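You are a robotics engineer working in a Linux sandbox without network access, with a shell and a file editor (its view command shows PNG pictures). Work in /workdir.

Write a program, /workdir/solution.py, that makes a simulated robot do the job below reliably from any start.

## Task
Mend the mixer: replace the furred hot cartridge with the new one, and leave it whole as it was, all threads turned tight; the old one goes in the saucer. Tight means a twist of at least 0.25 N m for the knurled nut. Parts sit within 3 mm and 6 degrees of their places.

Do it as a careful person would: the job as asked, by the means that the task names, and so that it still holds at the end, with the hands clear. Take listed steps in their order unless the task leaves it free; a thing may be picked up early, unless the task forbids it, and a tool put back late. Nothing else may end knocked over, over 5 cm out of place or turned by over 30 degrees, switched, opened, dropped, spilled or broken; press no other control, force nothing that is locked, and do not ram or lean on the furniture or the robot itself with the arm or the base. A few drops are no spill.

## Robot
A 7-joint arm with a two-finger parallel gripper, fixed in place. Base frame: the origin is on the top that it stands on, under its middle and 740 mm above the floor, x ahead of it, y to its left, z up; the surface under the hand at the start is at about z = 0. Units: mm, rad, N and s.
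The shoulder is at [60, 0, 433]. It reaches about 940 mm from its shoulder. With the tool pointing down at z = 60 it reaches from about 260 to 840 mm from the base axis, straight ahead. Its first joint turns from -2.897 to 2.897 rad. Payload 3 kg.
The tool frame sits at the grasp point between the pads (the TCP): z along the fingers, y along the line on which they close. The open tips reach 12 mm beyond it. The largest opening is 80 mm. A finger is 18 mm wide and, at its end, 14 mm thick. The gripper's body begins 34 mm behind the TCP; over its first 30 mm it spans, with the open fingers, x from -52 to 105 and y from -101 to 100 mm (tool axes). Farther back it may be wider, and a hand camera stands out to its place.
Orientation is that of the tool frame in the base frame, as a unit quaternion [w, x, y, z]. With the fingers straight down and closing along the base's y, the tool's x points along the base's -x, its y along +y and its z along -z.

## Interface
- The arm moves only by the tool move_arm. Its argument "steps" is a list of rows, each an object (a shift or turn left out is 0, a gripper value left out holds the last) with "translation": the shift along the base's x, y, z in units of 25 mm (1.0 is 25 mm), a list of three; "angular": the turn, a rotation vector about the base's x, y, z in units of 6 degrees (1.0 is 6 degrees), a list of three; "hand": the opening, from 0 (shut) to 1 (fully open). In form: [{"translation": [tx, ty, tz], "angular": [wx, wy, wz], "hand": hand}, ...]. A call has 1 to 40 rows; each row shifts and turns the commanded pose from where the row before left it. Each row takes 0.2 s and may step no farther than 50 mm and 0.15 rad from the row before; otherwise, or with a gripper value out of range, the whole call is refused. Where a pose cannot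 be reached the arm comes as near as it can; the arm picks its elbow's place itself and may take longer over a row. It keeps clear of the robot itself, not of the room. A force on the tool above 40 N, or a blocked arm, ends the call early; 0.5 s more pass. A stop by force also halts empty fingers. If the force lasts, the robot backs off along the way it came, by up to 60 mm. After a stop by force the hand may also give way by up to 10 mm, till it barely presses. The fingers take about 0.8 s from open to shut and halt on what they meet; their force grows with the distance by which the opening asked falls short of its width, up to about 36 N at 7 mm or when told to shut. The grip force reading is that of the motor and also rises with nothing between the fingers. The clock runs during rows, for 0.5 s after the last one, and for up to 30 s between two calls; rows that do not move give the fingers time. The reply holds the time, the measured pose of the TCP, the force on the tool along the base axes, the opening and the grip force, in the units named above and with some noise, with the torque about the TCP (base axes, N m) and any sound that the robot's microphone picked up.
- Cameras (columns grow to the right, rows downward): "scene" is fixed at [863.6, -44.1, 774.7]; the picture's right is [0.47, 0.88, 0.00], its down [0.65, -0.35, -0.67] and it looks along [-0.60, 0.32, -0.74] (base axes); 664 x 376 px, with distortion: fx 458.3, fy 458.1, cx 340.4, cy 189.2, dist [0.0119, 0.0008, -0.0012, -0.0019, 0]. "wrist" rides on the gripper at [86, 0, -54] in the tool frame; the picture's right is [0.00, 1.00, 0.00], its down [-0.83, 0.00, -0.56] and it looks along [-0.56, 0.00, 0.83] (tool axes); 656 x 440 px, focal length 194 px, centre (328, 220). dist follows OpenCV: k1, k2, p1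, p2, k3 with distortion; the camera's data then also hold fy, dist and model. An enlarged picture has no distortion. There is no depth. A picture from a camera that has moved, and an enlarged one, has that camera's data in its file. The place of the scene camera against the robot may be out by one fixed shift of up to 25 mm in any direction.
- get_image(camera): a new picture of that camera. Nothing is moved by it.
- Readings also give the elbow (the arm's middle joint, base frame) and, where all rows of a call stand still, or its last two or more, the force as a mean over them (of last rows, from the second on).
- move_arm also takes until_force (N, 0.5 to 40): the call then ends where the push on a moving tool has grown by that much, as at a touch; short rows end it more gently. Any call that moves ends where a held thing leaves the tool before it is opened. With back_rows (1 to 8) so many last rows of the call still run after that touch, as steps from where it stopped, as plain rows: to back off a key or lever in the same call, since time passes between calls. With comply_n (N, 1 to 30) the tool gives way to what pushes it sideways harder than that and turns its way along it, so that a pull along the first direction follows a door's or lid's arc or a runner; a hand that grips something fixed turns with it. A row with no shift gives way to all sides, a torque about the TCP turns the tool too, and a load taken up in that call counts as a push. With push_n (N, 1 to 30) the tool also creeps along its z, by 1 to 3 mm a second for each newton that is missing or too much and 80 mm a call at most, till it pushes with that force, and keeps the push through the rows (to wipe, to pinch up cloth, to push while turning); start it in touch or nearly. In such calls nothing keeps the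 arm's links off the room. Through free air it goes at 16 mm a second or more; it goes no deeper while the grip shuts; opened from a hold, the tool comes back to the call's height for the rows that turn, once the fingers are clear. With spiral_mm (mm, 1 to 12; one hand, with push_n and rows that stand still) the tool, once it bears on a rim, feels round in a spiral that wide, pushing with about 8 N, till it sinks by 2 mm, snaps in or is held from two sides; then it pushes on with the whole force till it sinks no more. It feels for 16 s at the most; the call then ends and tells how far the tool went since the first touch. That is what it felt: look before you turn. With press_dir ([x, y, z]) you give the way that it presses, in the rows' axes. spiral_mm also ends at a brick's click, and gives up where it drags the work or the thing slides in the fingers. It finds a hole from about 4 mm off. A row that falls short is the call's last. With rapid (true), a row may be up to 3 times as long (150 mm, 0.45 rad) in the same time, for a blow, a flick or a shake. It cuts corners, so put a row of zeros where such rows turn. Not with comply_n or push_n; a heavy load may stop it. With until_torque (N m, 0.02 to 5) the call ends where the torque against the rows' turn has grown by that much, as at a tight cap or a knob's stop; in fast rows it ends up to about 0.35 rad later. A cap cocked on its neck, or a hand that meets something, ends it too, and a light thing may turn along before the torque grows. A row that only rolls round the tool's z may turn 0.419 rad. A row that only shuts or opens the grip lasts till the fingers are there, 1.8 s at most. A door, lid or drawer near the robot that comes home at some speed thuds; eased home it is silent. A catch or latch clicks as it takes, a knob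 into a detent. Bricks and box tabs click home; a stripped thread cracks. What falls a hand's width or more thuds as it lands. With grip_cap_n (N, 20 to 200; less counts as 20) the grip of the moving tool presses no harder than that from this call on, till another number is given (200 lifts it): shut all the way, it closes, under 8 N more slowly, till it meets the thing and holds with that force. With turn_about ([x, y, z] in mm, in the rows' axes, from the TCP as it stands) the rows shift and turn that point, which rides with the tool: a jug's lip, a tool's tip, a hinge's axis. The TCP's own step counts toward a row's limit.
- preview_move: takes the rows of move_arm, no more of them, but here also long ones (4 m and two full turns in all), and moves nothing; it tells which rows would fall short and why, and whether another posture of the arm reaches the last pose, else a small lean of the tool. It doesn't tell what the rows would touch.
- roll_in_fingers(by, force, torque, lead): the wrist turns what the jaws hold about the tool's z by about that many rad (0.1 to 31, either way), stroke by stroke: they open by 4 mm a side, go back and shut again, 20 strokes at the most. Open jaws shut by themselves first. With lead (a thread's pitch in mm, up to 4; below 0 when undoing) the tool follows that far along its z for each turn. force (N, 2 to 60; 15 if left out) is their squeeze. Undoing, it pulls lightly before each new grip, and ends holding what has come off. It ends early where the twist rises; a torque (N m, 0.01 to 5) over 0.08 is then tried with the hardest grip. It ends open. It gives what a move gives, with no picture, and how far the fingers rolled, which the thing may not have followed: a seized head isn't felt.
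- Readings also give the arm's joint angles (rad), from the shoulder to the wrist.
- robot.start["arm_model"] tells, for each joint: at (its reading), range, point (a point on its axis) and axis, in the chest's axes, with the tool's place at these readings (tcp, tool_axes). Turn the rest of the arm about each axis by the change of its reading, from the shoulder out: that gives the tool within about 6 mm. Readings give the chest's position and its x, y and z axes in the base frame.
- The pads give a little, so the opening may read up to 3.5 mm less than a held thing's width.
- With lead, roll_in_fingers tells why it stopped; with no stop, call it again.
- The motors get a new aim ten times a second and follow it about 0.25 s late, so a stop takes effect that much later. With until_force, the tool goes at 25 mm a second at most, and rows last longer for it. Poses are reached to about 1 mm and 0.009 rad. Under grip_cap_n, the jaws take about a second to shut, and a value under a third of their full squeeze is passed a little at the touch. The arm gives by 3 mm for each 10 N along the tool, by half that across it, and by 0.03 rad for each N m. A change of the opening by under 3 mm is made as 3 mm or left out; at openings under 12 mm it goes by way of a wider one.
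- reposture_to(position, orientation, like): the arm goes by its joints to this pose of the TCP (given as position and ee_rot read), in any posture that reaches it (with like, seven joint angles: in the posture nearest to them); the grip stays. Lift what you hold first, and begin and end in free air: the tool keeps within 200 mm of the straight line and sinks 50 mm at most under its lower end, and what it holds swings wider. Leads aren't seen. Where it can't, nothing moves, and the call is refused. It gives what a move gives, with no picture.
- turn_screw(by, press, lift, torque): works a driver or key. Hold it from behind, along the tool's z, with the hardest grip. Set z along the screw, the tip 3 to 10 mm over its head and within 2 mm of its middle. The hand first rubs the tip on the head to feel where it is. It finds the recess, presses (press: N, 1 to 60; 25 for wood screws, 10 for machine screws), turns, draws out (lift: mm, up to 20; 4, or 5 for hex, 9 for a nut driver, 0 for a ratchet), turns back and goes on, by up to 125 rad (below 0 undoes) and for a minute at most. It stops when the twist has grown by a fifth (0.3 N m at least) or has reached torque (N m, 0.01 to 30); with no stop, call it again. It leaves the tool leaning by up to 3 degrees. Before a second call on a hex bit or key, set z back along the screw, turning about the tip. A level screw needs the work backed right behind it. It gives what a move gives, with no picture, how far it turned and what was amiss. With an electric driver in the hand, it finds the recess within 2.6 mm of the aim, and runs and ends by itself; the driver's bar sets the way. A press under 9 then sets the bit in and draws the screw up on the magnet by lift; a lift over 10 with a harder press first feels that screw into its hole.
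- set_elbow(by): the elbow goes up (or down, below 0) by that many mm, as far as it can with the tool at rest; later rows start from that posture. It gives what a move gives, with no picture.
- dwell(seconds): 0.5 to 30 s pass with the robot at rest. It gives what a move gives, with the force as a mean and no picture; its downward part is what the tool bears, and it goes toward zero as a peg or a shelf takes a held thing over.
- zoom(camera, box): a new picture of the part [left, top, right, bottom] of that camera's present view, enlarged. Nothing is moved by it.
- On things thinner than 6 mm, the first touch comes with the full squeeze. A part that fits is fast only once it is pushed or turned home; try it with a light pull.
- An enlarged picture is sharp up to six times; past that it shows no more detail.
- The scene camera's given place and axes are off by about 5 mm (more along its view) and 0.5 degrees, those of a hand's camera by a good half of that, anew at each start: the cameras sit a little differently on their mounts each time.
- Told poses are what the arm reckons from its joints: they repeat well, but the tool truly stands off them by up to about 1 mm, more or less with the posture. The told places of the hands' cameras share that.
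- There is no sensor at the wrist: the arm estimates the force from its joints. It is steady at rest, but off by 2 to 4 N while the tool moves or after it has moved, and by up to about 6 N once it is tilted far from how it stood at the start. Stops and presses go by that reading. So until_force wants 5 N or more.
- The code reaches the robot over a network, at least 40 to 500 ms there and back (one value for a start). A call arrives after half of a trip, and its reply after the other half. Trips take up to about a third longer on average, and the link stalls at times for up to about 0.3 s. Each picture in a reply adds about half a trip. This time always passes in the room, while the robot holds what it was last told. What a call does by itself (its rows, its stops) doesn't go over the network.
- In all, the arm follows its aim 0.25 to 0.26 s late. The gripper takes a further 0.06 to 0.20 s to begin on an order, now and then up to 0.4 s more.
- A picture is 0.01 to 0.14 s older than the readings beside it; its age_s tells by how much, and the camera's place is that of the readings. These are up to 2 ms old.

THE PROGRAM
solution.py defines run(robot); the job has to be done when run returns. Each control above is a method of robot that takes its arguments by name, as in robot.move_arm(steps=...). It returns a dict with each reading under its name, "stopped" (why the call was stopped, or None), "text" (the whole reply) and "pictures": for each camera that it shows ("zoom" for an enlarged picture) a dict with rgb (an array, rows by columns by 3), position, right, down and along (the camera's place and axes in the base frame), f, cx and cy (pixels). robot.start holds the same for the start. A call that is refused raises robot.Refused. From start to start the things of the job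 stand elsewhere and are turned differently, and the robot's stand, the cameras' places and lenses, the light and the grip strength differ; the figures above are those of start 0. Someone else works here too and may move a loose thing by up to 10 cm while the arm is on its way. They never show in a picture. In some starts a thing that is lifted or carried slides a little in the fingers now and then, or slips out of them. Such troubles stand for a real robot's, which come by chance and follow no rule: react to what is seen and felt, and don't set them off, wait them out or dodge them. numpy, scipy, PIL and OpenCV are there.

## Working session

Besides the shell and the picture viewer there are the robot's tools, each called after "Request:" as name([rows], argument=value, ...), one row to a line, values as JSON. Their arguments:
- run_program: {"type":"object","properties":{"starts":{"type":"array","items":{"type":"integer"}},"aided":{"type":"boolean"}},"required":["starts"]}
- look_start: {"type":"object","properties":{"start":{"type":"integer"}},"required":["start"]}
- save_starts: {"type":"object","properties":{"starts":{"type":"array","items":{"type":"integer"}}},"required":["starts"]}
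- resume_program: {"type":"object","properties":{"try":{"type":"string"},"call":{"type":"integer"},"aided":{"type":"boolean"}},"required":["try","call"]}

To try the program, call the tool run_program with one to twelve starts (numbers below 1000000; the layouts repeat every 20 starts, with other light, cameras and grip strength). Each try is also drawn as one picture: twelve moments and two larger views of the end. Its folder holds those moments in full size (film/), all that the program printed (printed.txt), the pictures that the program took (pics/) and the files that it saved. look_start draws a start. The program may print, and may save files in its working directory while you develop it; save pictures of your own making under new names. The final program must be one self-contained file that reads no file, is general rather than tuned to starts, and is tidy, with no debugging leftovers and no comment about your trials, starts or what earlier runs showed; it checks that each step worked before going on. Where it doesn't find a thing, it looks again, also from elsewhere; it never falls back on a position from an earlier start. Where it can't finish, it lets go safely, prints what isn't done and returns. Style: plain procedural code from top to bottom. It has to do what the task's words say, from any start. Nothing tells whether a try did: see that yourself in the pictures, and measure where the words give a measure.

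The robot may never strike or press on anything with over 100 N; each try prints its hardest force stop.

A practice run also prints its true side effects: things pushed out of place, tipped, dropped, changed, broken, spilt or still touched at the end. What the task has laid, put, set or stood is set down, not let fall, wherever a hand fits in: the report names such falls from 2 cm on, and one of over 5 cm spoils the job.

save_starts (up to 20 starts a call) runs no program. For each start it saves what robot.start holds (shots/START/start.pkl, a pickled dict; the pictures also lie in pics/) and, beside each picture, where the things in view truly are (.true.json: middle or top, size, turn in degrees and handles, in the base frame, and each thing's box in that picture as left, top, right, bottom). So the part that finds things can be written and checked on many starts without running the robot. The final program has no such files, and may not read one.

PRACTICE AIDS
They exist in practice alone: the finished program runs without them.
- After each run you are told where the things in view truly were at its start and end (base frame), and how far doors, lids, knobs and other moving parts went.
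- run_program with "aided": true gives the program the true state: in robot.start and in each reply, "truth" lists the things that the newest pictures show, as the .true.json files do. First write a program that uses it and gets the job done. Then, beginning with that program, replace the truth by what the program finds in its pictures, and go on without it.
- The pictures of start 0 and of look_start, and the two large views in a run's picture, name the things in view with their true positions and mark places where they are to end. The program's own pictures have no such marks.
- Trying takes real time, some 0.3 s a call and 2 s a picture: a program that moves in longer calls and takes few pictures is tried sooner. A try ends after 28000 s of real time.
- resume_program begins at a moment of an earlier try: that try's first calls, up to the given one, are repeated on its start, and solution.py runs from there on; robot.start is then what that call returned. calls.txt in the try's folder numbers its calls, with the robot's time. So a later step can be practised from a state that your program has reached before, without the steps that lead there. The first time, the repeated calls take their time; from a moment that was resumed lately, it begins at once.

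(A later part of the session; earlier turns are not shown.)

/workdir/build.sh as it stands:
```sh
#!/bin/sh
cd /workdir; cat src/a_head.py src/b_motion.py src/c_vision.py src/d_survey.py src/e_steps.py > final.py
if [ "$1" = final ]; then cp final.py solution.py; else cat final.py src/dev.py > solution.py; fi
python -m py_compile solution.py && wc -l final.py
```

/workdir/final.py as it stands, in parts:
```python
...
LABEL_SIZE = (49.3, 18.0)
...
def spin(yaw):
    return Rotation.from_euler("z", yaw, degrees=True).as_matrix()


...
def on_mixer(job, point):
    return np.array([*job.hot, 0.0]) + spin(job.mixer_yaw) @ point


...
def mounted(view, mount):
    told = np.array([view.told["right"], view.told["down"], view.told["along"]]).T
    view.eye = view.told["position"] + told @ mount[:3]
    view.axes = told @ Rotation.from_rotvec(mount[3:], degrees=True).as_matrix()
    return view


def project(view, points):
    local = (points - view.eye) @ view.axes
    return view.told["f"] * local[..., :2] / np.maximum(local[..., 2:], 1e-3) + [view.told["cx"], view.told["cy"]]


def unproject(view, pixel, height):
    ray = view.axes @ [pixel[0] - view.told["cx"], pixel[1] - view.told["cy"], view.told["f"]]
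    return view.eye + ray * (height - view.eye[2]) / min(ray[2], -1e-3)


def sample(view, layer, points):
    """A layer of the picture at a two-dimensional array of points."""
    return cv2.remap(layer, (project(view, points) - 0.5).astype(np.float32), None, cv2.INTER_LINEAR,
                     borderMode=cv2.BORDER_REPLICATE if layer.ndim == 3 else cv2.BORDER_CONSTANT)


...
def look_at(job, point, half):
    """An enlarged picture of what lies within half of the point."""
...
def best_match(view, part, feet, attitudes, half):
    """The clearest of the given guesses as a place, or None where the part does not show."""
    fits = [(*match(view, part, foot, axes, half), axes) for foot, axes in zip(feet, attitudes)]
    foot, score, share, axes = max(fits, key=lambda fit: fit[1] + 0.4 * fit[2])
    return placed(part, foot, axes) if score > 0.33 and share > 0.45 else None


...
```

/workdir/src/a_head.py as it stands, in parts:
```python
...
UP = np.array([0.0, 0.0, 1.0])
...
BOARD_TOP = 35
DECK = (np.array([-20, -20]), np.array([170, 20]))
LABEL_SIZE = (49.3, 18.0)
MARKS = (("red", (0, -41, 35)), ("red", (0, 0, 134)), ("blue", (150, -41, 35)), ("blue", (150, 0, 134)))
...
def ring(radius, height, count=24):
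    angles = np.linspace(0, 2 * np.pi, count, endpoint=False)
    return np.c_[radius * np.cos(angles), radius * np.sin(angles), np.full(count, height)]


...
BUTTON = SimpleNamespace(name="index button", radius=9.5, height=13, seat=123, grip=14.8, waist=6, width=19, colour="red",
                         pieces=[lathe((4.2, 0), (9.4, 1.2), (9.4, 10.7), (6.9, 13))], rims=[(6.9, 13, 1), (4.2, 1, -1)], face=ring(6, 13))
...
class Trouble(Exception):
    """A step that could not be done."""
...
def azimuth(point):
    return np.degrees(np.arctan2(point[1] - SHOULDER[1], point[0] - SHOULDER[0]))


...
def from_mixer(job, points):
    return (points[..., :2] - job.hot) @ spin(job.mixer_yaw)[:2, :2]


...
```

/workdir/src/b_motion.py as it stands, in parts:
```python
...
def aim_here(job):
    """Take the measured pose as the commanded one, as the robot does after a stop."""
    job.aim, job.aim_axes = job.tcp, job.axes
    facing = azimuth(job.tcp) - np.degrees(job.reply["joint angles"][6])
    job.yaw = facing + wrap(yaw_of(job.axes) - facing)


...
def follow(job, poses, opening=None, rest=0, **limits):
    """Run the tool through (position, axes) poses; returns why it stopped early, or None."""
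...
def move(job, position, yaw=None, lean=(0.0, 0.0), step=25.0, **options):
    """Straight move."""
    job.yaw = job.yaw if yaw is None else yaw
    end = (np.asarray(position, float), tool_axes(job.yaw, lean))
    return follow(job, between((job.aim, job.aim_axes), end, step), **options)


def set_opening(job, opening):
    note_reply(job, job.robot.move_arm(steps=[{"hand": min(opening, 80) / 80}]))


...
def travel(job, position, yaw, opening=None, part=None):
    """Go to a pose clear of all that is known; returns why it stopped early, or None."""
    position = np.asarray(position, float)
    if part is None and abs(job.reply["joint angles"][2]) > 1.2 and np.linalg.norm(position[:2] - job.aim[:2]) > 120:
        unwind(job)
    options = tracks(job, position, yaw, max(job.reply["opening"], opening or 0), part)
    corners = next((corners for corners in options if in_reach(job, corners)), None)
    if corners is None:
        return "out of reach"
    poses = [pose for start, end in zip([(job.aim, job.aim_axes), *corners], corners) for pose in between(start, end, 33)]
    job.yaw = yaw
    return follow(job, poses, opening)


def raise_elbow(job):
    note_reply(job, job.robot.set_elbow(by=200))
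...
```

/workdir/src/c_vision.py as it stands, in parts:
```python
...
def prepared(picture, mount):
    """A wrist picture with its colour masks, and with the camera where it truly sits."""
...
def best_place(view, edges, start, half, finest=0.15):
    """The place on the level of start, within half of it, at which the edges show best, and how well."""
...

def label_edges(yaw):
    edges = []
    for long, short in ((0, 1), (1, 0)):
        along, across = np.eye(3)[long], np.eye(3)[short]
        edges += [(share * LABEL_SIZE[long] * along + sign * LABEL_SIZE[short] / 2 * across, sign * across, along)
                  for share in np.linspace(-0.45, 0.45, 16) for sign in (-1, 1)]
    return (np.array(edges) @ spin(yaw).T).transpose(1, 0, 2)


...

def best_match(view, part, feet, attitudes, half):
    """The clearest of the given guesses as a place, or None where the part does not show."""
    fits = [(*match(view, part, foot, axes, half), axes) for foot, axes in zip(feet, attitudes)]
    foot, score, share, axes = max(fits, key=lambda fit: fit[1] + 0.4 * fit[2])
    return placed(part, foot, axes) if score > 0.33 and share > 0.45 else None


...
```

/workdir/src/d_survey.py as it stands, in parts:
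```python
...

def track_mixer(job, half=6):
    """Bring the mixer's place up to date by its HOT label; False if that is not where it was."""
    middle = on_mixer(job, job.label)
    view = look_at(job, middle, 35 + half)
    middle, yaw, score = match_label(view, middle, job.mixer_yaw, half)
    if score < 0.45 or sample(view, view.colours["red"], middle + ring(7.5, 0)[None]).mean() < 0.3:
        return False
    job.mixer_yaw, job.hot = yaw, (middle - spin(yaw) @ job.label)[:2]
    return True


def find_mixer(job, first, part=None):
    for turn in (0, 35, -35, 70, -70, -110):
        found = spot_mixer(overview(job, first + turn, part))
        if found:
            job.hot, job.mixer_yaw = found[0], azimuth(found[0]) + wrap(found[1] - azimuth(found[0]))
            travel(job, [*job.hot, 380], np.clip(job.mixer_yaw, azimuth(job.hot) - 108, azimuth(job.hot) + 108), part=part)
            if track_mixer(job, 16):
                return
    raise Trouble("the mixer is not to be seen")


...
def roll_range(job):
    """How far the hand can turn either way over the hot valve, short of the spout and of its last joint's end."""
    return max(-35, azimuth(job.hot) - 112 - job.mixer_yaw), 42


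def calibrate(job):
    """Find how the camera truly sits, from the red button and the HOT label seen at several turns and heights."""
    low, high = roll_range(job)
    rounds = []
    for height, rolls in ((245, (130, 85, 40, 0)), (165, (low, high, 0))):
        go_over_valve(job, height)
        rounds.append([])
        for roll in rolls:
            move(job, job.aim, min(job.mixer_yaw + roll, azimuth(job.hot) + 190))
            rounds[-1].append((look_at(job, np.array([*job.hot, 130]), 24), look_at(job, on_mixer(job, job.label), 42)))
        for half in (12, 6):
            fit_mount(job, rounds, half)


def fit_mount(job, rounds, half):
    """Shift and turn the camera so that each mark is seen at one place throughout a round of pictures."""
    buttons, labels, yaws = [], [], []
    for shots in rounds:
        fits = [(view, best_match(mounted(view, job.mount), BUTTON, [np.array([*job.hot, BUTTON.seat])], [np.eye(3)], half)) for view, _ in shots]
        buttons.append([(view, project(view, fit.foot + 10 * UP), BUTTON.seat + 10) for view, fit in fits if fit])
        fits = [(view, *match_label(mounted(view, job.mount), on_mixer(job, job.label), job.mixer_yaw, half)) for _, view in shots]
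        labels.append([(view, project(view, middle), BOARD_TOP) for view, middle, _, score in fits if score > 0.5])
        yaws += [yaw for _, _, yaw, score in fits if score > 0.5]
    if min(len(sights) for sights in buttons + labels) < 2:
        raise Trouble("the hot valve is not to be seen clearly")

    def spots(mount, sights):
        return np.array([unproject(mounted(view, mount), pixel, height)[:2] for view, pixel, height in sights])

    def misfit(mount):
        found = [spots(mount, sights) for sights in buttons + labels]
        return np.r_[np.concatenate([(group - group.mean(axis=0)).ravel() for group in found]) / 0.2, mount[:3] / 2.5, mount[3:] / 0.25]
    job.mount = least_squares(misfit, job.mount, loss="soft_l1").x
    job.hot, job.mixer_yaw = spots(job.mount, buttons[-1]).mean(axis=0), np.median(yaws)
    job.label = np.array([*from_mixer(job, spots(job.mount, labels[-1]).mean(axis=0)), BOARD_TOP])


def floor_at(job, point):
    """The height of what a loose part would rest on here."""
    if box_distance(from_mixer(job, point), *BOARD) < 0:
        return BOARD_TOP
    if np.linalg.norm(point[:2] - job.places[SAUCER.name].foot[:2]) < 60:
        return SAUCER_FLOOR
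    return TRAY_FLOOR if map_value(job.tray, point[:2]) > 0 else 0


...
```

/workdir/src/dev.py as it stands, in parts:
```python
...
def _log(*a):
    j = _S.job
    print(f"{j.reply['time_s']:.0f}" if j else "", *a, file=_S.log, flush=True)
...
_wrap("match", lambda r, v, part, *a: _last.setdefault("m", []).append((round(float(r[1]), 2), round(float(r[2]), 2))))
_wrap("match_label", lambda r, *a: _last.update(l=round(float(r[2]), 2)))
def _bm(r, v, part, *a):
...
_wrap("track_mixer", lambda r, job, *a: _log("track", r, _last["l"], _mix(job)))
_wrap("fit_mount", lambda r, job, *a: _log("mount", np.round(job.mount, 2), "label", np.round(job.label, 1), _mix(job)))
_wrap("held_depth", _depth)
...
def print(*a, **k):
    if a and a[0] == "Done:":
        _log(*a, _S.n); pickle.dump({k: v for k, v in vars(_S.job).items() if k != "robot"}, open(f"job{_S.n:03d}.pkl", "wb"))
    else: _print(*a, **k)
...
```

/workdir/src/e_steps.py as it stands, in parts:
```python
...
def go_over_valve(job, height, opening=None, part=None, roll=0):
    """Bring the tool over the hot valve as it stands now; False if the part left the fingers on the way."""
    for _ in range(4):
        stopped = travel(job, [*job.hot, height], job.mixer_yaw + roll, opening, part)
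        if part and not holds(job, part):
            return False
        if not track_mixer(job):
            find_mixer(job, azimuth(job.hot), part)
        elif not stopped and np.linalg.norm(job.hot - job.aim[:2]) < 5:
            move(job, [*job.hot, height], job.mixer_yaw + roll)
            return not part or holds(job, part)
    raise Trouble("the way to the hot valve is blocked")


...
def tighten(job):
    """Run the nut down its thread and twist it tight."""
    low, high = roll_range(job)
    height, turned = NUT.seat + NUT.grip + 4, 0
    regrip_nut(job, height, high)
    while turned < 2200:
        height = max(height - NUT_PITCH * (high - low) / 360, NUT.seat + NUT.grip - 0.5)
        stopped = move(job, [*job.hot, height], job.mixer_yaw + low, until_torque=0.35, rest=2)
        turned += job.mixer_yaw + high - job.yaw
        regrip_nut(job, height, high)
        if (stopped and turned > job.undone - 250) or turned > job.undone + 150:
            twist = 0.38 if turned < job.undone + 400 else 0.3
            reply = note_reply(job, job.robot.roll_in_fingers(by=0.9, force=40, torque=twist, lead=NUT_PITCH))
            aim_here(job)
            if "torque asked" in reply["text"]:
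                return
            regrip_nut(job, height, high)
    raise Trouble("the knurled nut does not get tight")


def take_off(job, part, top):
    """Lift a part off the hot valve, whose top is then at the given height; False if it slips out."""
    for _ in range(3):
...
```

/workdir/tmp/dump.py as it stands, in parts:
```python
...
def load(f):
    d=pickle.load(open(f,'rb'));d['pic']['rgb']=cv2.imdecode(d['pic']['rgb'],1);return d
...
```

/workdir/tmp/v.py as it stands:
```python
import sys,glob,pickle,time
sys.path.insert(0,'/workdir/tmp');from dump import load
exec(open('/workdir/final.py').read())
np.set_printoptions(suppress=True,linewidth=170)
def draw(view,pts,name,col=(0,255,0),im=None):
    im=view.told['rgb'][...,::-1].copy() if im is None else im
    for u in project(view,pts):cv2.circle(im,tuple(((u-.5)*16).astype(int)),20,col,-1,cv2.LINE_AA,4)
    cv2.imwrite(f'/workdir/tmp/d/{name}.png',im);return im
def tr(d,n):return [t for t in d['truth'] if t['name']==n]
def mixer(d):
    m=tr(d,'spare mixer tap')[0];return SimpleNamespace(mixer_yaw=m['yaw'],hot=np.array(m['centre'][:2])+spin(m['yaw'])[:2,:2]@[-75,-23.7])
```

```bash
cd /workdir && grep -l press_button runs/035_start2*/log.txt; for s in $(grep -l "press_button" runs/035_start2*/log.txt); do grep -E "heard|press_button" $s | sed -E 's/ +/ /g' | cut -c1-190| tail -8; grep -B14 "Done: fit the index" $s | grep put_on | sed -E 's/ +/ /g' | cut -c1-190; done; for s in 200 207; do grep -A22 "Done: put the old" runs/035_start$s/log.txt | sed -E 's/ +/ /g' | cut -c1-170; done
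```

```text
runs/035_start201/log.txt
 #51 72 take_off move p[237.2, 400.1, 137.6] o17.6 F[0.0, 0.1, -1.1] Tz0.19 q[1.1, 0.4, 0.0, 2.6, -0.1, 0.2, -0.1] ['heard: pop']
 #354 671 press_button_home move p[236.6, 399.5, 164.6] o0.0 F[0.6, 0.5, -1.0] Tz0.13 q[0.7, 0.3, 0.4, 2.6, -0.4, 0.3, 0.1] 
 #355 674 press_button_home move p[236.8, 399.8, 149.3] o0.0 F[1.0, -0.5, -0.1] Tz-0.04 q[0.7, 0.3, 0.4, 2.6, -0.4, 0.3, 0.2] ['stopped in row 9: the force on the tool changed by as much as 
 #356 675 press_button_home move p[236.7, 399.4, 165.1] o0.0 F[0.5, -0.3, -1.0] Tz0.1 q[0.7, 0.3, 0.4, 2.6, -0.4, 0.3, 0.1] 
 #361 680 press_button_home move p[236.2, 399.2, 165.0] o0.0 F[1.2, 0.2, -0.7] Tz0.1 q[0.7, 0.3, 0.4, 2.6, -0.4, 0.3, 0.1] 
 #362 683 press_button_home move p[236.2, 399.8, 148.3] o0.0 F[-0.6, -1.3, 5.0] Tz0.15 q[0.7, 0.3, 0.4, 2.6, -0.4, 0.3, 0.2] ['heard: snap', 'stopped in row 10: the force on the tool changed
 #363 684 press_button_home move p[236.3, 398.2, 164.5] o0.0 F[0.8, 0.4, -1.7] Tz0.08 q[0.7, 0.3, 0.4, 2.6, -0.4, 0.3, 0.2] 
 #341 656 put_on move p[236.9, 402.5, 142.7] o17.6 F[-1.0, -0.7, 1.7] Tz0.2 q[0.7, 0.4, 0.3, 2.6, -0.5, 0.3, 0.2] 
 #342 658 put_on move p[236.3, 403.1, 138.9] o17.6 F[0.4, -1.5, 1.6] Tz0.29 q[0.8, 0.4, 0.3, 2.5, -0.5, 0.3, 0.2] ['stopped in row 5: the force on the tool changed by as much as was aske']
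335 Done: put the old cartridge in the saucer 186
 #188 343 pick move p[110.7, 259.0, 97.3] o31.2 F[-1.6, 2.7, 0.2] Tz0.07 q[1.6, 0.4, -0.4, 3.0, -0.5, -0.3, 0.4] 
343 match new cartridge None true [113.0, 259.0, 34.0] yaw 0.0 tilt 0 (0.22, 0.0)
 #191 347 sightings move p[121.4, 313.3, 299.7] o79.6 F[0.2, 1.2, -0.3] Tz-0.01 q[1.0, -0.5, 0.4, 2.9, 0.3, 0.7, -0.2] 
347 suspects new cartridge [[112.0, 261.0, 34.0]]
 #194 357 inspect move p[123.3, 313.5, 123.8] o79.6 F[-0.3, 2.6, 1.4] Tz-0.05 q[0.6, 0.3, 0.5, 2.8, -1.3, 0.2, -2.1] 
 #197 361 inspect move p[133.0, 311.6, 124.3] o79.6 F[0.1, 3.0, -0.6] Tz-0.1 q[0.8, 0.3, 0.2, 2.8, -1.1, 0.1, -0.7] 
 #200 366 inspect move p[122.5, 314.0, 123.8] o79.6 F[0.0, 1.7, 0.3] Tz0.05 q[1.2, 0.3, -0.0, 2.9, -0.7, 0.0, 0.6] 
 #203 370 inspect move p[113.4, 315.3, 124.2] o79.6 F[-1.1, 1.9, -2.1] Tz-0.01 q[1.4, 0.3, 0.0, 2.9, 0.1, -0.0, 1.6] 
370 pose 0.91 mid [111.3 259.4 34. ] axis [0. 0. 1.] new cartridge [111.3 259.4 4. ] yaw -0 up 1.0 true [113.0, 259.0, 34.0] yaw 0.0 tilt 0
370 SEARCH new cartridge [111.3 259.4 4. ] yaw -0 up 1.0 true [113.0, 259.0, 34.0] yaw 0.0 tilt 0
 #206 383 pick move p[111.4, 259.3, 98.2] o31.2 F[-0.7, 1.7, 0.7] Tz-0.05 q[1.6, 0.4, -0.4, 3.0, -0.6, -0.3, 0.4] 
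 #207 385 pick move p[111.7, 258.9, 59.9] o31.2 F[-0.8, 3.8, -0.7] Tz0.14 q[1.6, 0.6, -0.4, 2.9, -0.5, -0.4, 0.5] 
 #208 387 pick move p[111.7, 259.0, 59.9] o8.4 F[-0.5, 4.0, 0.5] Tz0.14 q[1.6, 0.6, -0.4, 2.9, -0.5, -0.4, 0.5] 
 #210 392 go_over_valve move p[296.2, 290.4, 152.2] o8.4 F[-2.6, -0.1, -1.6] Tz0.01 q[0.8, 0.2, 0.1, 2.8, -0.1, 0.2, 1.5] 
392 track True 0.72 hot err [-1.7 0.5] yaw -29.2/-30.0
 #212 393 go_over_valve move p[296.2, 290.4, 152.0] o8.4 F[-2.6, 0.1, -1.5] Tz-0.01 q[0.8, 0.2, 0.1, 2.8, -0.1, 0.2, 1.5] 
393 depth new cartridge 0.5 true [-1. 0.1 -0. ] tilt 0
 #214 394 put_on move p[296.4, 290.3, 139.8] o8.4 F[-3.3, 1.9, -1.3] Tz0.07 q[0.8, 0.3, 0.1, 2.8, -0.1, 0.1, 1.5] 
 #215 397 put_on move p[297.0, 290.7, 118.1] o8.4 F[-1.0, -0.4, 3.3] Tz-0.04 q[0.8, 0.3, 0.0, 2.7, -0.1, 0.1, 1.5] ['stopped in row 9: the force on the tool changed by as
 #216 398 refit move p[297.0, 290.7, 118.0] o27.2 F[-0.9, 0.3, 2.0] Tz-0.04 q[0.8, 0.3, 0.0, 2.7, -0.1, 0.1, 1.5] 
 #217 399 refit move p[296.1, 290.5, 170.3] o27.2 F[-1.0, 3.3, 0.2] Tz-0.07 q[0.7, 0.1, 0.1, 2.8, -0.1, 0.2, 1.4] 
 #219 401 go_over_valve move p[295.8, 290.8, 170.0] o79.6 F[-2.0, 2.8, -0.8] Tz-0.08 q[0.8, 0.1, 0.1, 2.8, -0.1, 0.2, 1.5] 
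290 Done: put the old cartridge in the saucer 180
 #182 297 sightings move p[15.2, 317.4, 299.2] o80.0 F[0.1, -0.3, -1.4] Tz-0.16 q[1.2, -0.6, 0.6, 2.9, 0.5, 0.8, -0.3] 
297 suspects new cartridge [[-97.0, 269.0, 34.0]]
 #185 306 inspect move p[15.2, 317.6, 124.1] o80.0 F[0.4, 0.5, -0.2] Tz-0.01 q[0.8, 0.4, 0.6, 2.8, -1.3, 0.2, -2.1] 
 #188 310 inspect move p[15.4, 317.2, 124.3] o80.0 F[-0.3, 0.3, 0.6] Tz-0.18 q[0.9, 0.3, 0.5, 2.8, -1.2, 0.2, -0.6] 
 #191 314 inspect move p[15.2, 317.1, 124.3] o80.0 F[-0.5, 1.1, 1.0] Tz-0.02 q[1.3, 0.3, 0.2, 2.8, -1.1, 0.1, 0.9] 
 #194 318 inspect move p[15.5, 317.2, 124.3] o80.0 F[0.2, 0.3, -0.2] Tz-0.01 q[1.6, 0.3, -0.0, 2.9, -0.3, -0.0, 1.9] 
318 pose 0.89 mid [-95.9 269.3 34. ] axis [0. 0. 1.] new cartridge [-95.9 269.3 4. ] yaw -0 up 1.0 true [-98.0, 270.0, 34.0] yaw 51.0 tilt 0
318 SEARCH new cartridge [-95.9 269.3 4. ] yaw -0 up 1.0 true [-98.0, 270.0, 34.0] yaw 51.0 tilt 0
318 grips new cartridge [-95.9 269.3 4. ] yaw -0 up 1.0 true [-98.0, 270.0, 34.0] yaw 51.0 tilt 0 6 [(75, [-7.0, -27.0], [-70.0, 365.0, 237.0], [28.0, 48.0]), (255, [-7.0
 #197 333 take_askew move p[-70.6, 365.8, 237.1] o46.0 F[0.4, 0.7, -1.1] Tz-0.11 q[1.3, -0.1, 0.7, 2.8, 0.1, 0.4, 0.5] 
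 #199 334 take_askew move p[-70.1, 365.3, 237.2] o46.0 F[0.0, 1.8, -0.5] Tz0.1 q[1.2, 0.1, 0.6, 2.5, 0.2, 1.0, 0.4] 
 #200 343 take_askew move p[-95.1, 271.0, 52.0] o46.0 F[-0.2, 0.7, 0.6] Tz0.25 q[1.4, 0.6, 0.4, 2.6, -0.0, 0.4, 0.5] 
 #201 344 take_askew move p[-95.1, 270.9, 52.0] o8.6 F[-0.1, 0.7, 0.5] Tz0.25 q[1.4, 0.6, 0.4, 2.6, -0.0, 0.4, 0.5] 
 #202 353 take_askew move p[-70.6, 365.8, 237.2] o8.6 F[-0.4, 0.9, -2.4] Tz-0.02 q[1.2, 0.1, 0.6, 2.5, 0.2, 1.0, 0.4] 
 #203 355 take_askew move p[-70.6, 365.9, 237.3] o8.6 F[-0.5, 1.1, -1.2] Tz-0.09 q[1.3, -0.1, 0.7, 2.8, 0.1, 0.5, 0.5] 
 #204 356 raise_elbow set_ p[-70.4, 365.9, 237.2] o8.6 F[-0.3, 0.7, -1.1] Tz-0.1 q[1.3, -0.1, 0.7, 2.8, 0.1, 0.5, 0.5] ['out of reach, approached as far as the arm can: r
356 spot new cartridge [394. 492. 0.] 0
 #206 364 set_right move p[394.1, 491.5, 92.9] o8.6 F[1.0, 0.6, -2.2] Tz-0.03 q[0.8, 0.7, 0.2, 2.0, -0.2, 0.4, 0.2] 
 #207 365 set_right move p[393.6, 491.5, 77.5] o8.6 F[-0.3, 0.6, -0.2] Tz0.15 q[0.8, 1.0, 0.2, 1.5, -0.2, 1.2, 0.1] 
 #208 368 set_right move p[393.8, 491.2, 48.3] o8.6 F[-0.1, -0.4, 1.5] Tz0.14 q[0.8, 1.0, 0.2, 1.5, -0.2, 1.2, 0.1] ['stopped in row 11: the force on the tool changed by 
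 #209 369 set_right move p[393.7, 491.2, 48.2] o42.5 F[0.2, -0.2, 0.9] Tz0.14 q[0.8, 1.0, 0.2, 1.5, -0.2, 1.2, 0.1] 
 #210 371 set_right dwel p[393.8, 491.2, 48.2] o42.5 F[0.2, -0.2, 0.9] Tz0.14 q[0.8, 1.0, 0.2, 1.5, -0.2, 1.2, 0.1] 
```

```bash
cd /workdir && grep -A40 "Done: fit the cross" runs/035_start201/log.txt | sed -E 's/ +/ /g' | cut -c1-170; grep -E "track|depth|Done" runs/035_start201/log.txt | sed -E 's/ +/ /g' | cut -c1-100 | head -50
```

```text
636 Done: fit the cross head 328
 #330 641 pick move p[357.3, 297.7, 52.6] o41.0 F[0.1, -0.9, -0.7] Tz0.08 q[0.7, 0.6, 0.0, 2.5, -0.2, 0.0, 0.8] 
641 match index button [356.8 295.2 0. ] yaw 45 up 1.0 true [357.0, 295.0, 7.0] yaw 10.0 tilt 0 (0.63, 1.0)
 #333 644 pick move p[356.4, 297.4, 52.6] o41.0 F[1.0, 0.1, 0.4] Tz0.03 q[0.7, 0.6, 0.0, 2.5, -0.2, 0.0, 0.8] 
 #334 646 pick move p[356.8, 297.5, 14.6] o41.0 F[1.1, 0.6, 1.2] Tz0.11 q[0.8, 0.7, -0.0, 2.5, -0.2, -0.1, 0.8] 
 #335 648 pick move p[356.7, 297.5, 14.7] o17.6 F[1.2, 0.6, 1.2] Tz0.12 q[0.8, 0.7, -0.0, 2.5, -0.2, -0.1, 0.8] 
 #337 652 go_over_valve move p[236.0, 402.7, 155.0] o17.6 F[0.6, 0.2, -1.0] Tz0.1 q[0.7, 0.3, 0.4, 2.6, -0.4, 0.3, 0.2] 
652 track True 0.75 hot err [-0.5 0.5] yaw 74.1/74.0
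 #339 654 go_over_valve move p[236.2, 402.4, 154.8] o17.6 F[0.9, -0.3, -0.7] Tz0.12 q[0.7, 0.3, 0.4, 2.6, -0.4, 0.3, 0.2] 
654 depth index button 0.25 true [ 0.4 0.1 -0.5] tilt 3
 #341 656 put_on move p[236.9, 402.5, 142.7] o17.6 F[-1.0, -0.7, 1.7] Tz0.2 q[0.7, 0.4, 0.3, 2.6, -0.5, 0.3, 0.2] 
 #342 658 put_on move p[236.3, 403.1, 138.9] o17.6 F[0.4, -1.5, 1.6] Tz0.29 q[0.8, 0.4, 0.3, 2.5, -0.5, 0.3, 0.2] ['stopped in row 5: the force on the tool changed by as 
 #343 660 refit move p[236.7, 402.2, 138.9] o36.8 F[0.3, 0.9, -0.6] Tz0.21 q[0.7, 0.4, 0.3, 2.5, -0.5, 0.3, 0.2] 
 #344 661 refit move p[236.5, 398.5, 170.0] o36.8 F[-0.1, 1.4, 0.5] Tz0.15 q[0.7, 0.3, 0.4, 2.6, -0.4, 0.3, 0.1] 
 #346 663 go_over_valve move p[236.5, 398.7, 169.9] o79.6 F[0.2, 0.1, -1.2] Tz0.17 q[0.7, 0.3, 0.4, 2.6, -0.4, 0.3, 0.1] 
663 track True 0.76 hot err [-0.4 0.4] yaw 74.4/74.0
 #348 665 go_over_valve move p[236.5, 398.6, 169.9] o79.6 F[0.2, 0.0, -1.2] Tz0.16 q[0.7, 0.3, 0.4, 2.6, -0.4, 0.3, 0.1] 
665 match index button [236.3 401.8 123. ] yaw 74 up 1.0 true [237.0, 401.0, 130.0] yaw 100.0 tilt 9 (0.57, 1.0)
665 Done: fit the index button 349
 #351 668 go_over_valve move p[236.5, 399.6, 164.6] o0.0 F[0.6, 0.5, -1.1] Tz0.13 q[0.7, 0.3, 0.4, 2.6, -0.4, 0.3, 0.1] 
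668 track True 0.76 hot err [-0.4 0.6] yaw 74.1/74.0
 #353 670 go_over_valve move p[236.6, 399.5, 164.6] o0.0 F[0.6, 0.5, -1.0] Tz0.13 q[0.7, 0.3, 0.4, 2.6, -0.4, 0.3, 0.1] 
 #354 671 press_button_home move p[236.6, 399.5, 164.6] o0.0 F[0.6, 0.5, -1.0] Tz0.13 q[0.7, 0.3, 0.4, 2.6, -0.4, 0.3, 0.1] 
 #355 674 press_button_home move p[236.8, 399.8, 149.3] o0.0 F[1.0, -0.5, -0.1] Tz-0.04 q[0.7, 0.3, 0.4, 2.6, -0.4, 0.3, 0.2] ['stopped in row 9: the force on the tool ch
 #356 675 press_button_home move p[236.7, 399.4, 165.1] o0.0 F[0.5, -0.3, -1.0] Tz0.1 q[0.7, 0.3, 0.4, 2.6, -0.4, 0.3, 0.1] 
 #358 677 go_over_valve move p[236.2, 399.2, 165.0] o0.0 F[1.3, 0.3, -0.7] Tz0.1 q[0.7, 0.3, 0.4, 2.6, -0.4, 0.3, 0.1] 
677 track True 0.76 hot err [-0.5 0.5] yaw 74.1/74.0
 #360 679 go_over_valve move p[236.2, 399.2, 165.0] o0.0 F[1.2, 0.2, -0.6] Tz0.09 q[0.7, 0.3, 0.4, 2.6, -0.4, 0.3, 0.1] 
 #361 680 press_button_home move p[236.2, 399.2, 165.0] o0.0 F[1.2, 0.2, -0.7] Tz0.1 q[0.7, 0.3, 0.4, 2.6, -0.4, 0.3, 0.1] 
 #362 683 press_button_home move p[236.2, 399.8, 148.3] o0.0 F[-0.6, -1.3, 5.0] Tz0.15 q[0.7, 0.3, 0.4, 2.6, -0.4, 0.3, 0.2] ['heard: snap', 'stopped in row 10: the force
 #363 684 press_button_home move p[236.3, 398.2, 164.5] o0.0 F[0.8, 0.4, -1.7] Tz0.08 q[0.7, 0.3, 0.4, 2.6, -0.4, 0.3, 0.2] 
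684 Done: press the index button home 363
 #364 685 leave move p[236.2, 398.3, 164.3] o0.0 F[0.8, 0.5, -1.7] Tz0.08 q[0.7, 0.3, 0.4, 2.6, -0.4, 0.3, 0.2] 
 #365 692 leave move p[235.9, 399.3, 300.1] o0.0 F[1.1, 0.3, -2.3] Tz0.2 q[0.6, -0.1, 0.6, 2.6, 0.1, 0.7, -0.2] 
10 track True 0.65 hot err [-1.8 0.1] yaw 75.4/76.0
23 Done: find the things 16
28 track True 0.76 hot err [-1.5 0.4] yaw 75.4/76.0
49 track True 0.66 hot err [-0.5 -0. ] yaw 75.4/76.0
61 Done: locate the hot valve 45
67 track True 0.75 hot err [-0.5 1.2] yaw 74.1/75.0
79 depth index button 1.25 true [ 1.4 -0.2 0.1] tilt 0
85 Done: take off the index button 59
90 track True 0.74 hot err [-0.3 0.8] yaw 74.4/75.0
104 depth cross head 4.5 true [-0.2 -0.3 5.1] tilt 1
109 Done: take off the cross head 73
114 track True 0.75 hot err [-0.7 0.9] yaw 74.4/75.0
131 depth shroud 0.25 true [0.7 0.2 1. ] tilt 0
137 Done: take off the shroud 87
143 track True 0.76 hot err [-0.3 1.1] yaw 74.4/75.0
302 depth knurled nut -0.25 true [ 1. -0.3 -0.9] tilt 0
308 Done: unscrew the knurled nut 163
312 track True 0.76 hot err [-0.4 0.7] yaw 74.4/75.0
330 depth old cartridge 0.5 true [ 0.1 -1.3 -0.3] tilt 6
339 Done: put the old cartridge in the saucer 180
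358 track True 0.77 hot err [-0.7 1.2] yaw 74.4/75.0
360 depth new cartridge 1.25 true [ 0.3 -0.3 0.2] tilt 0
370 track True 0.77 hot err [-0.2 1.7] yaw 74.4/75.0
372 Done: fit the new cartridge 201
388 track True 0.77 hot err [0.1 1.8] yaw 74.4/75.0
390 depth knurled nut 0.0 true [ 0.3 -0.1 -0. ] tilt 0
567 track True 0.76 hot err [-0.4 1. ] yaw 74.4/74.0
569 Done: screw the knurled nut tight 286
589 track True 0.77 hot err [-0.4 0.9] yaw 74.4/74.0
591 depth shroud -0.5 true [ 0. -0.5 -0.2] tilt 0
604 track True 0.76 hot err [-0.5 0.4] yaw 74.4/74.0
606 Done: fit the shroud 307
622 track True 0.75 hot err [-0.7 0.4] yaw 74.4/74.0
624 depth cross head -1.25 true [-1.2 0. -0.5] tilt 0
634 track True 0.75 hot err [-0.5 0.5] yaw 74.1/74.0
636 Done: fit the cross head 328
652 track True 0.75 hot err [-0.5 0.5] yaw 74.1/74.0
654 depth index button 0.25 true [ 0.4 0.1 -0.5] tilt 3
663 track True 0.76 hot err [-0.4 0.4] yaw 74.4/74.0
665 Done: fit the index button 349
668 track True 0.76 hot err [-0.4 0.6] yaw 74.1/74.0
677 track True 0.76 hot err [-0.5 0.5] yaw 74.1/74.0
684 Done: press the index button home 363
```

```bash
cd /workdir && grep -A32 "Done: fit the shroud" runs/035_start201/log.txt | sed -E 's/ +/ /g' | cut -c1-190; grep -h "heard\|stopped" runs/035_start201/log.txt | sed -E 's/ +/ /g' | cut -c1-30,100-200 | head -30; sed -n 1,12p runs/035_start201/calls.txt | cut -c1-200
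```

```text
606 Done: fit the shroud 307
 #309 610 pick move p[117.7, 445.0, 52.3] o80.0 F[-0.3, 0.4, 0.0] Tz0.09 q[1.4, 0.6, 0.0, 2.4, -0.2, 0.1, 1.5] 
610 match cross head [117.3 445.7 0. ] yaw 98 up 1.0 true [118.0, 445.0, 12.0] yaw 7.0 tilt 0 (0.55, 0.92)
610 match cross head [116.7 445.4 0. ] yaw 98 up 1.0 true [118.0, 445.0, 12.0] yaw 7.0 tilt 0 (0.56, 0.96)
 #312 614 pick move p[116.2, 445.3, 51.2] o80.0 F[1.4, -1.6, -1.6] Tz0.11 q[1.4, 0.6, 0.0, 2.4, -0.2, 0.1, 1.5] 
 #313 616 pick move p[116.4, 445.1, 13.3] o80.0 F[1.1, 0.3, -1.0] Tz0.14 q[1.4, 0.8, 0.0, 2.4, -0.2, 0.0, 1.5] 
 #314 618 pick move p[116.4, 445.0, 13.4] o57.2 F[1.0, 0.3, -1.0] Tz0.13 q[1.4, 0.8, 0.0, 2.4, -0.2, 0.0, 1.5] 
 #316 622 go_over_valve move p[236.7, 399.8, 152.2] o57.2 F[-0.4, 0.2, -1.1] Tz0.15 q[0.7, 0.3, 0.4, 2.6, -0.4, 0.3, 0.2] 
622 track True 0.75 hot err [-0.7 0.4] yaw 74.4/74.0
 #318 624 go_over_valve move p[236.7, 399.8, 152.0] o57.2 F[1.6, -0.8, -2.0] Tz0.18 q[0.7, 0.3, 0.4, 2.6, -0.4, 0.3, 0.2] 
624 depth cross head -1.25 true [-1.2 0. -0.5] tilt 0
 #320 626 put_on move p[236.5, 400.1, 138.1] o57.2 F[-0.2, 1.1, -0.3] Tz0.14 q[0.7, 0.4, 0.3, 2.6, -0.5, 0.3, 0.2] 
 #321 629 put_on move p[236.2, 397.1, 113.8] o57.2 F[-0.5, -4.0, 3.1] Tz0.07 q[0.8, 0.4, 0.2, 2.5, -0.5, 0.2, 0.3] ['stopped in row 10: the force on the tool changed by as much as was ask']
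 #322 631 refit move p[236.2, 397.0, 113.7] o76.2 F[-0.9, -0.5, 1.1] Tz0.07 q[0.8, 0.4, 0.2, 2.5, -0.5, 0.2, 0.3] 
 #323 632 refit move p[236.2, 401.6, 170.3] o76.2 F[1.1, 0.9, -0.1] Tz0.14 q[0.7, 0.3, 0.4, 2.6, -0.4, 0.3, 0.1] 
 #325 634 go_over_valve move p[235.9, 402.0, 169.8] o80.0 F[-1.2, 1.4, -0.7] Tz0.14 q[0.7, 0.3, 0.4, 2.6, -0.4, 0.3, 0.1] 
634 track True 0.75 hot err [-0.5 0.5] yaw 74.1/74.0
 #327 636 go_over_valve move p[236.2, 402.0, 169.8] o80.0 F[-0.3, 0.2, -1.2] Tz0.14 q[0.7, 0.3, 0.4, 2.6, -0.4, 0.3, 0.1] 
636 match cross head [236.2 398.8 100. ] yaw 74 up 1.0 true [237.0, 398.0, 112.0] yaw 74.0 tilt 0 (0.57, 0.86)
636 Done: fit the cross head 328
 #330 641 pick move p[357.3, 297.7, 52.6] o41.0 F[0.1, -0.9, -0.7] Tz0.08 q[0.7, 0.6, 0.0, 2.5, -0.2, 0.0, 0.8] 
641 match index button [356.8 295.2 0. ] yaw 45 up 1.0 true [357.0, 295.0, 7.0] yaw 10.0 tilt 0 (0.63, 1.0)
 #333 644 pick move p[356.4, 297.4, 52.6] o41.0 F[1.0, 0.1, 0.4] Tz0.03 q[0.7, 0.6, 0.0, 2.5, -0.2, 0.0, 0.8] 
 #334 646 pick move p[356.8, 297.5, 14.6] o41.0 F[1.1, 0.6, 1.2] Tz0.11 q[0.8, 0.7, -0.0, 2.5, -0.2, -0.1, 0.8] 
 #335 648 pick move p[356.7, 297.5, 14.7] o17.6 F[1.2, 0.6, 1.2] Tz0.12 q[0.8, 0.7, -0.0, 2.5, -0.2, -0.1, 0.8] 
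 #337 652 go_over_valve move p[236.0, 402.7, 155.0] o17.6 F[0.6, 0.2, -1.0] Tz0.1 q[0.7, 0.3, 0.4, 2.6, -0.4, 0.3, 0.2] 
652 track True 0.75 hot err [-0.5 0.5] yaw 74.1/74.0
 #339 654 go_over_valve move p[236.2, 402.4, 154.8] o17.6 F[0.9, -0.3, -0.7] Tz0.12 q[0.7, 0.3, 0.4, 2.6, -0.4, 0.3, 0.2] 
654 depth index button 0.25 true [ 0.4 0.1 -0.5] tilt 3
 #341 656 put_on move p[236.9, 402.5, 142.7] o17.6 F[-1.0, -0.7, 1.7] Tz0.2 q[0.7, 0.4, 0.3, 2.6, -0.5, 0.3, 0.2] 
 #342 658 put_on move p[236.3, 403.1, 138.9] o17.6 F[0.4, -1.5, 1.6] Tz0.29 q[0.8, 0.4, 0.3, 2.5, -0.5, 0.3, 0.2] ['stopped in row 5: the force on the tool changed by as much as was aske']
 #343 660 refit move p[236.7, 402.2, 138.9] o36.8 F[0.3, 0.9, -0.6] Tz0.21 q[0.7, 0.4, 0.3, 2.5, -0.5, 0.3, 0.2] 
 #344 661 refit move p[236.5, 398.5, 170.0] o36.8 F[-0.1, 1.4, 0.5] Tz0.15 q[0.7, 0.3, 0.4, 2.6, -0.4, 0.3, 0.1] 
 #51 72 take_off move p[237.2,0.1, 0.2, -0.1] ['heard: pop']
 #57 83 lower_onto move p[357..3, -0.1, 0.4] ['stopped in row 10: the force on the tool changed by as much as was ask']
 #71 107 lower_onto move p[117, 0.3, 0.0, 1.1] ['stopped in row 9: the force on the tool changed by as much as was aske']
 #85 134 lower_onto move p[507 0.0, 0.4, 0.1] ['stopped in row 11: the force on the tool changed by as much as was ask']
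 #161 305 lower_onto move p[28.6, -0.2, -0.2, 0.1] ['stopped in row 11: the force on the tool changed by as much as was ask']
 #194 365 put_on move p[237.3,4, 0.2, 0.2] ['stopped in row 10: the force on the tool changed by as much as was ask']
 #215 396 put_on move p[237.1,0.7, 0.2, -0.4] ['stopped in row 19: the force on the tool changed by as much as was ask']
 #275 542 tighten move p[236.7-0.7, 0.2, -0.2] ['stopped in row 4: the torque grew by the amount asked; the commanded p']
 #279 560 tighten roll p[236.7.6, 0.2, -0.1] ['fingers rolled: 0.244', 'stopped: the twist at the wrist rose to the torque asked fo
 #300 599 put_on move p[236.7,6, 0.2, 0.3] ['stopped in row 26: the force on the tool changed by as much as was ask']
 #321 629 put_on move p[236.2,-0.5, 0.2, 0.3] ['stopped in row 10: the force on the tool changed by as much as was ask']
 #342 658 put_on move p[236.3,0.5, 0.3, 0.2] ['stopped in row 5: the force on the tool changed by as much as was aske']
 #355 674 press_button_home mo 0.4, 2.6, -0.4, 0.3, 0.2] ['stopped in row 9: the force on the tool changed by as much as was aske']
 #362 683 press_button_home mo0.4, 2.6, -0.4, 0.3, 0.2] ['heard: snap', 'stopped in row 10: the force on the tool changed by as muc
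1 1.5 s move_arm
2 2.2 s preview_move
3 5.9 s move_arm
4 6.3 s get_image
5 7.0 s preview_move
6 9.5 s move_arm
7 9.8 s zoom
8 10.7 s preview_move
9 14.8 s move_arm
10 15.3 s get_image
11 15.9 s preview_move
12 19.0 s move_arm
```

```bash
cd /workdir && cp -r src tmp/src_035 && python - <<'E'
import re
p='src/c_vision.py';s=open(p).read()
a=s.index('def label_edges');b=s.index('def best_match')
s=s[:a]+'''def label_edges(yaw, scale):
    size, edges = scale * np.array(LABEL_SIZE), []
    for long, short in ((0, 1), (1, 0)):
        along, across = np.eye(3)[long], np.eye(3)[short]
        edges += [(share * size[long] * along + sign * size[short] / 2 * across, sign * across, along)
                  for share in np.linspace(-0.45, 0.45, 16) for sign in (-1, 1)]
    return (np.array(edges) @ spin(yaw).T).transpose(1, 0, 2)


def match_label(view, middle, yaw, half):
    """The HOT label near the given middle and turn: these, the clearness of its edges, and its distance as told by its size."""
    shape = np.array([yaw, 1.0])
    for step in ((3, 0), (0, 0.02), (1, 0), (0, 0.007), (0.3, 0), (0, 0.002)):
        fits = [(*best_place(view, label_edges(*other), middle, half), other) for other in shape + np.outer(range(-2, 3), step)]
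        middle, score, shape = max(fits, key=lambda fit: fit[1])
        half = 1.5
    return SimpleNamespace(middle=middle, yaw=shape[0], score=score, distance=np.linalg.norm(middle - view.eye) / shape[1])


'''+s[b:]
open(p,'w').write(s)
E
./build.sh; cat > tmp/t14.py <<'E'
exec(open('/workdir/tmp/v.py').read())
for s in range(200,212):
    R=f'/workdir/runs/035_start{s}/'
    fs=sorted(glob.glob(R+'d*track_mixer*'));fs=fs[-8:] if len(fs)>8 else fs
    out=[];t=time.time()
    for f in fs:
        d=load(f);v=prepared(d['pic'],d['mount'])
        job=SimpleNamespace(hot=d['hot'],mixer_yaw=d['yaw'])
        L=match_label(v,on_mixer(job,d['label']),d['yaw'],6)
        out.append(f"{L.distance-np.linalg.norm(L.middle-v.eye):5.1f}/{L.score:.2f}")
    print(s,np.round(d['mount'][2],1),*out,round((time.time()-t)/len(fs),2))
E
python tmp/t14.py
```

```text
1319 final.py
200 -1.1  -0.4/0.74  -0.4/0.72  -1.1/0.72  -0.8/0.72  -0.4/0.72   0.0/0.72   0.0/0.73  -0.4/0.73 0.46
201 0.2  -0.4/0.77   0.0/0.76   0.4/0.76   0.0/0.75   0.0/0.75   0.0/0.76   0.0/0.76   0.0/0.76 0.44
202 -0.6   0.4/0.75   0.0/0.75  -0.4/0.74  -0.4/0.69  -0.4/0.70   0.0/0.71   0.0/0.70   0.0/0.69 0.46
203 -2.3  -0.4/0.76  -0.4/0.75  -0.4/0.75  -0.4/0.72  -0.8/0.74  -0.8/0.73  -0.8/0.73  -0.9/0.73 0.41
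204 -4.4  -0.6/0.74  -1.1/0.74  -1.5/0.74  -1.1/0.74  -0.8/0.75  -1.1/0.74  -1.0/0.74  -1.1/0.74 0.44
205 -1.9  14.0/0.48   3.7/0.72   5.8/0.71 0.44
206 9.0  -0.9/0.72  -1.8/0.71  -1.4/0.72  -1.4/0.71  -1.3/0.70  -1.4/0.70  -1.3/0.71  -1.4/0.70 0.43
207 2.8  -0.7/0.75  -1.0/0.74  -0.6/0.75  -1.5/0.71  -1.3/0.72  -1.0/0.71  -1.0/0.73  -1.0/0.71 0.41
208 -2.6   0.0/0.76  -0.9/0.74  -0.9/0.75  -0.4/0.74  -0.8/0.74   0.0/0.74   0.0/0.75   0.0/0.74 0.41
209 2.1   0.6/0.73  -0.4/0.71   0.0/0.71   0.0/0.67   0.4/0.66   0.0/0.66   0.4/0.66  -0.4/0.66 0.39
210 -4.7   0.4/0.75   0.0/0.74  -0.4/0.74   0.4/0.69   0.8/0.68   0.0/0.69   0.4/0.67   0.0/0.68 0.44
211 0.5  -0.8/0.75  -0.6/0.74  -0.6/0.73  -0.6/0.71  -1.0/0.72  -0.8/0.71  -0.6/0.72  -1.1/0.72 0.43
```

```bash
cd /workdir && python - <<'E'
p='src/d_survey.py';s=open(p).read()
old=s[s.index('def track_mixer'):s.index('def find_mixer')]
s=s.replace(old,'''def track_mixer(job, half=6):
    """Bring the mixer's place up to date by its HOT label; False if that is not where it was."""
    middle = on_mixer(job, job.label)
    view = look_at(job, middle, 35 + half)
    label = match_label(view, middle, job.mixer_yaw, half)
    if label.score < 0.45 or sample(view, view.colours["red"], label.middle + ring(7.5, 0)[None]).mean() < 0.3:
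        return False
    job.mixer_yaw, job.hot = label.yaw, (label.middle - spin(label.yaw) @ job.label)[:2]
    return True


''')
old=s[s.index('def calibrate'):s.index('def floor_at')]
s=s.replace(old,'''def calibrate(job):
    """Find how the camera truly sits, from the red button and the HOT label seen at several turns and heights."""
    for _ in range(3):
        shots = []
        for height, rolls in ((245, (130, 85, 40, 0)), (165, (42, max(-15, roll_range(job)[0]), 10))):
            go_over_valve(job, height)
            for roll in rolls:
                move(job, job.aim, min(job.mixer_yaw + roll, azimuth(job.hot) + 190))
                shots.append((look_at(job, np.array([*job.hot, 130]), 24), look_at(job, on_mixer(job, job.label), 42)))
            agreed = [fit_mount(job, shots, half) for half in (12, 6)]
        if agreed[-1]:
            return
    raise Trouble("the hot valve is not to be seen clearly")


def fit_mount(job, shots, half):
    """Shift and turn the camera so that each mark is seen at one place in all the pictures; False if they disagree."""
    buttons = [(view, best_match(mounted(view, job.mount), BUTTON, [np.array([*job.hot, BUTTON.seat])], [np.eye(3)], half)) for view, _ in shots]
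    labels = [(view, match_label(mounted(view, job.mount), on_mixer(job, job.label), job.mixer_yaw, half)) for _, view in shots]
    labels = [(view, label) for view, label in labels if label.score > 0.55]
    marks = ([(view, project(view, button.foot + 10 * UP), BUTTON.seat + 10) for view, button in buttons if button],
             [(view, project(view, label.middle), BOARD_TOP) for view, label in labels])
    if min(len(sights) for sights in marks) < 0.7 * len(shots):
        return False

    def spots(mount):
        return [np.array([unproject(mounted(view, mount), pixel, height) for view, pixel, height in sights]) for sights in marks]

    def scatter(mount):
        return np.vstack([found - found.mean(axis=0) for found in spots(mount)])[:, :2]

    def misfit(mount):
        ranges = [np.linalg.norm(spot - view.eye) - label.distance for spot, (view, label) in zip(spots(mount)[1], labels)]
        return np.r_[scatter(mount).ravel() / 0.2, np.array(ranges) / 1.5, mount / (3, 3, 5, 0.3, 0.3, 0.3)]
    job.mount = least_squares(misfit, job.mount, loss="soft_l1").x
    button, label = (np.median(found[-3:], axis=0) for found in spots(job.mount))
    job.hot, job.mixer_yaw = button[:2], np.median([label.yaw for _, label in labels])
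    job.label = np.array([*from_mixer(job, label), BOARD_TOP])
    return np.percentile(np.linalg.norm(scatter(job.mount), axis=1), 80) < 0.7


''')
open(p,'w').write(s)
p='src/a_head.py';s=open(p).read()
s=s.replace("LABEL_SIZE = (49.3, 18.0)","LABEL_SIZE = (49.45, 18.05)")
open(p,'w').write(s)
p='src/b_motion.py';s=open(p).read()
s=s.replace('''        aim_here(job)
    elif np.linalg.norm(job.tcp - job.aim) < 2 and abs(job.reply["wrist_force"][2]) < 4:
        job.aim = job.aim + 0.3 * (job.tcp - job.aim)
    return stopped
''','''        aim_here(job)
    return stopped


def trim_aim(job):
    """In free air: take in how far the tool stands off its aim, so that the next move makes up for it."""
    miss = job.tcp - job.aim
    job.aim = job.aim + miss * np.interp(np.linalg.norm(miss), (0.8, 2.5), (0.3, 0.8))
''')
s=s.replace('''    job.yaw = yaw
    return follow(job, poses, opening)
''','''    job.yaw = yaw
    stopped = follow(job, poses, opening)
    trim_aim(job)
    return stopped
''')
open(p,'w').write(s)
p='src/e_steps.py';s=open(p).read()
s=s.replace('''            move(job, [*job.hot, height], job.mixer_yaw + roll)
            return not part''','''            move(job, [*job.hot, height], job.mixer_yaw + roll)
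            trim_aim(job)
            return not part''')
s=s.replace('''    move(job, [*job.hot, height], job.mixer_yaw + roll)
    set_opening(job, 0)
''','''    move(job, [*job.hot, height], job.mixer_yaw + roll)
    trim_aim(job)
    set_opening(job, 0)
''')
open(p,'w').write(s)
p='src/dev.py';s=open(p).read()
s=s.replace('_last.update(l=round(float(r[2]), 2))','_last.update(l=round(float(r.score), 2))')
s=s.replace('_log("mount", ','_log("mount", r, ')
open(p,'w').write(s)
E
./build.sh; grep -h "the commanded p" -r runs/035_start201/ --include=*.txt | head -2; ls runs/035_start201 | grep -v pkl; cat tmp/mkexp.sh; cat tmp/exp4.py
```

```text
1331 final.py
    #275 542 tighten move p[236.7, 399.5, 90.1] o39.2 F[-0.1, 1.4, 0.9] Tz-0.13 q[0.8, 0.5, 0.2, 2.5, -0.7, 0.2, -0.2] ['stopped in row 4: the torque grew by the amount asked; the commanded p']
calls.txt
film
film.png
log.txt
maps.npz
pics
printed.txt
solution.py
#!/bin/sh
# mkexp.sh checkpoint.pkl body.py : dev solution that resumes from a checkpoint
cd /workdir; ./build.sh >/dev/null
python - "$1" >> solution.py <<'P'
import sys,base64,zlib,pickle
j=pickle.load(open(sys.argv[1],'rb'))
j['lens'].tones=None;j['lens'].colours=None;j['lens'].told={k:(v*0 if k=='rgb' else v) for k,v in j['lens'].told.items()}
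j['reply']=None
print("_CK=",repr(base64.b64encode(zlib.compress(pickle.dumps(j),9)).decode()))
print('''
def _resume(robot):
    import base64, zlib
    job = SimpleNamespace(**pickle.loads(zlib.decompress(base64.b64decode(_CK))))
    job.robot = _Rec(robot); _S.job = None
    parts = {p.name: p for p in (BUTTON, HEAD, SHROUD, NUT, OLD, NEW, SAUCER)}
    for p in job.places.values(): p.part = parts[p.part.name]
    note_reply(job, robot.start); aim_here(job); _S.truth = robot.start.get("truth")
    return job
''')
P
cat "$2" >> solution.py; python -m py_compile solution.py; wc -c solution.py
def run(robot):
    job = _resume(robot)
    try:
        print(find_fallen(job, HEAD))
        for part in (HEAD, BUTTON): refit(job, part)
        press_button_home(job)
    except Trouble as e: print("trouble", e)
    leave(job)
```

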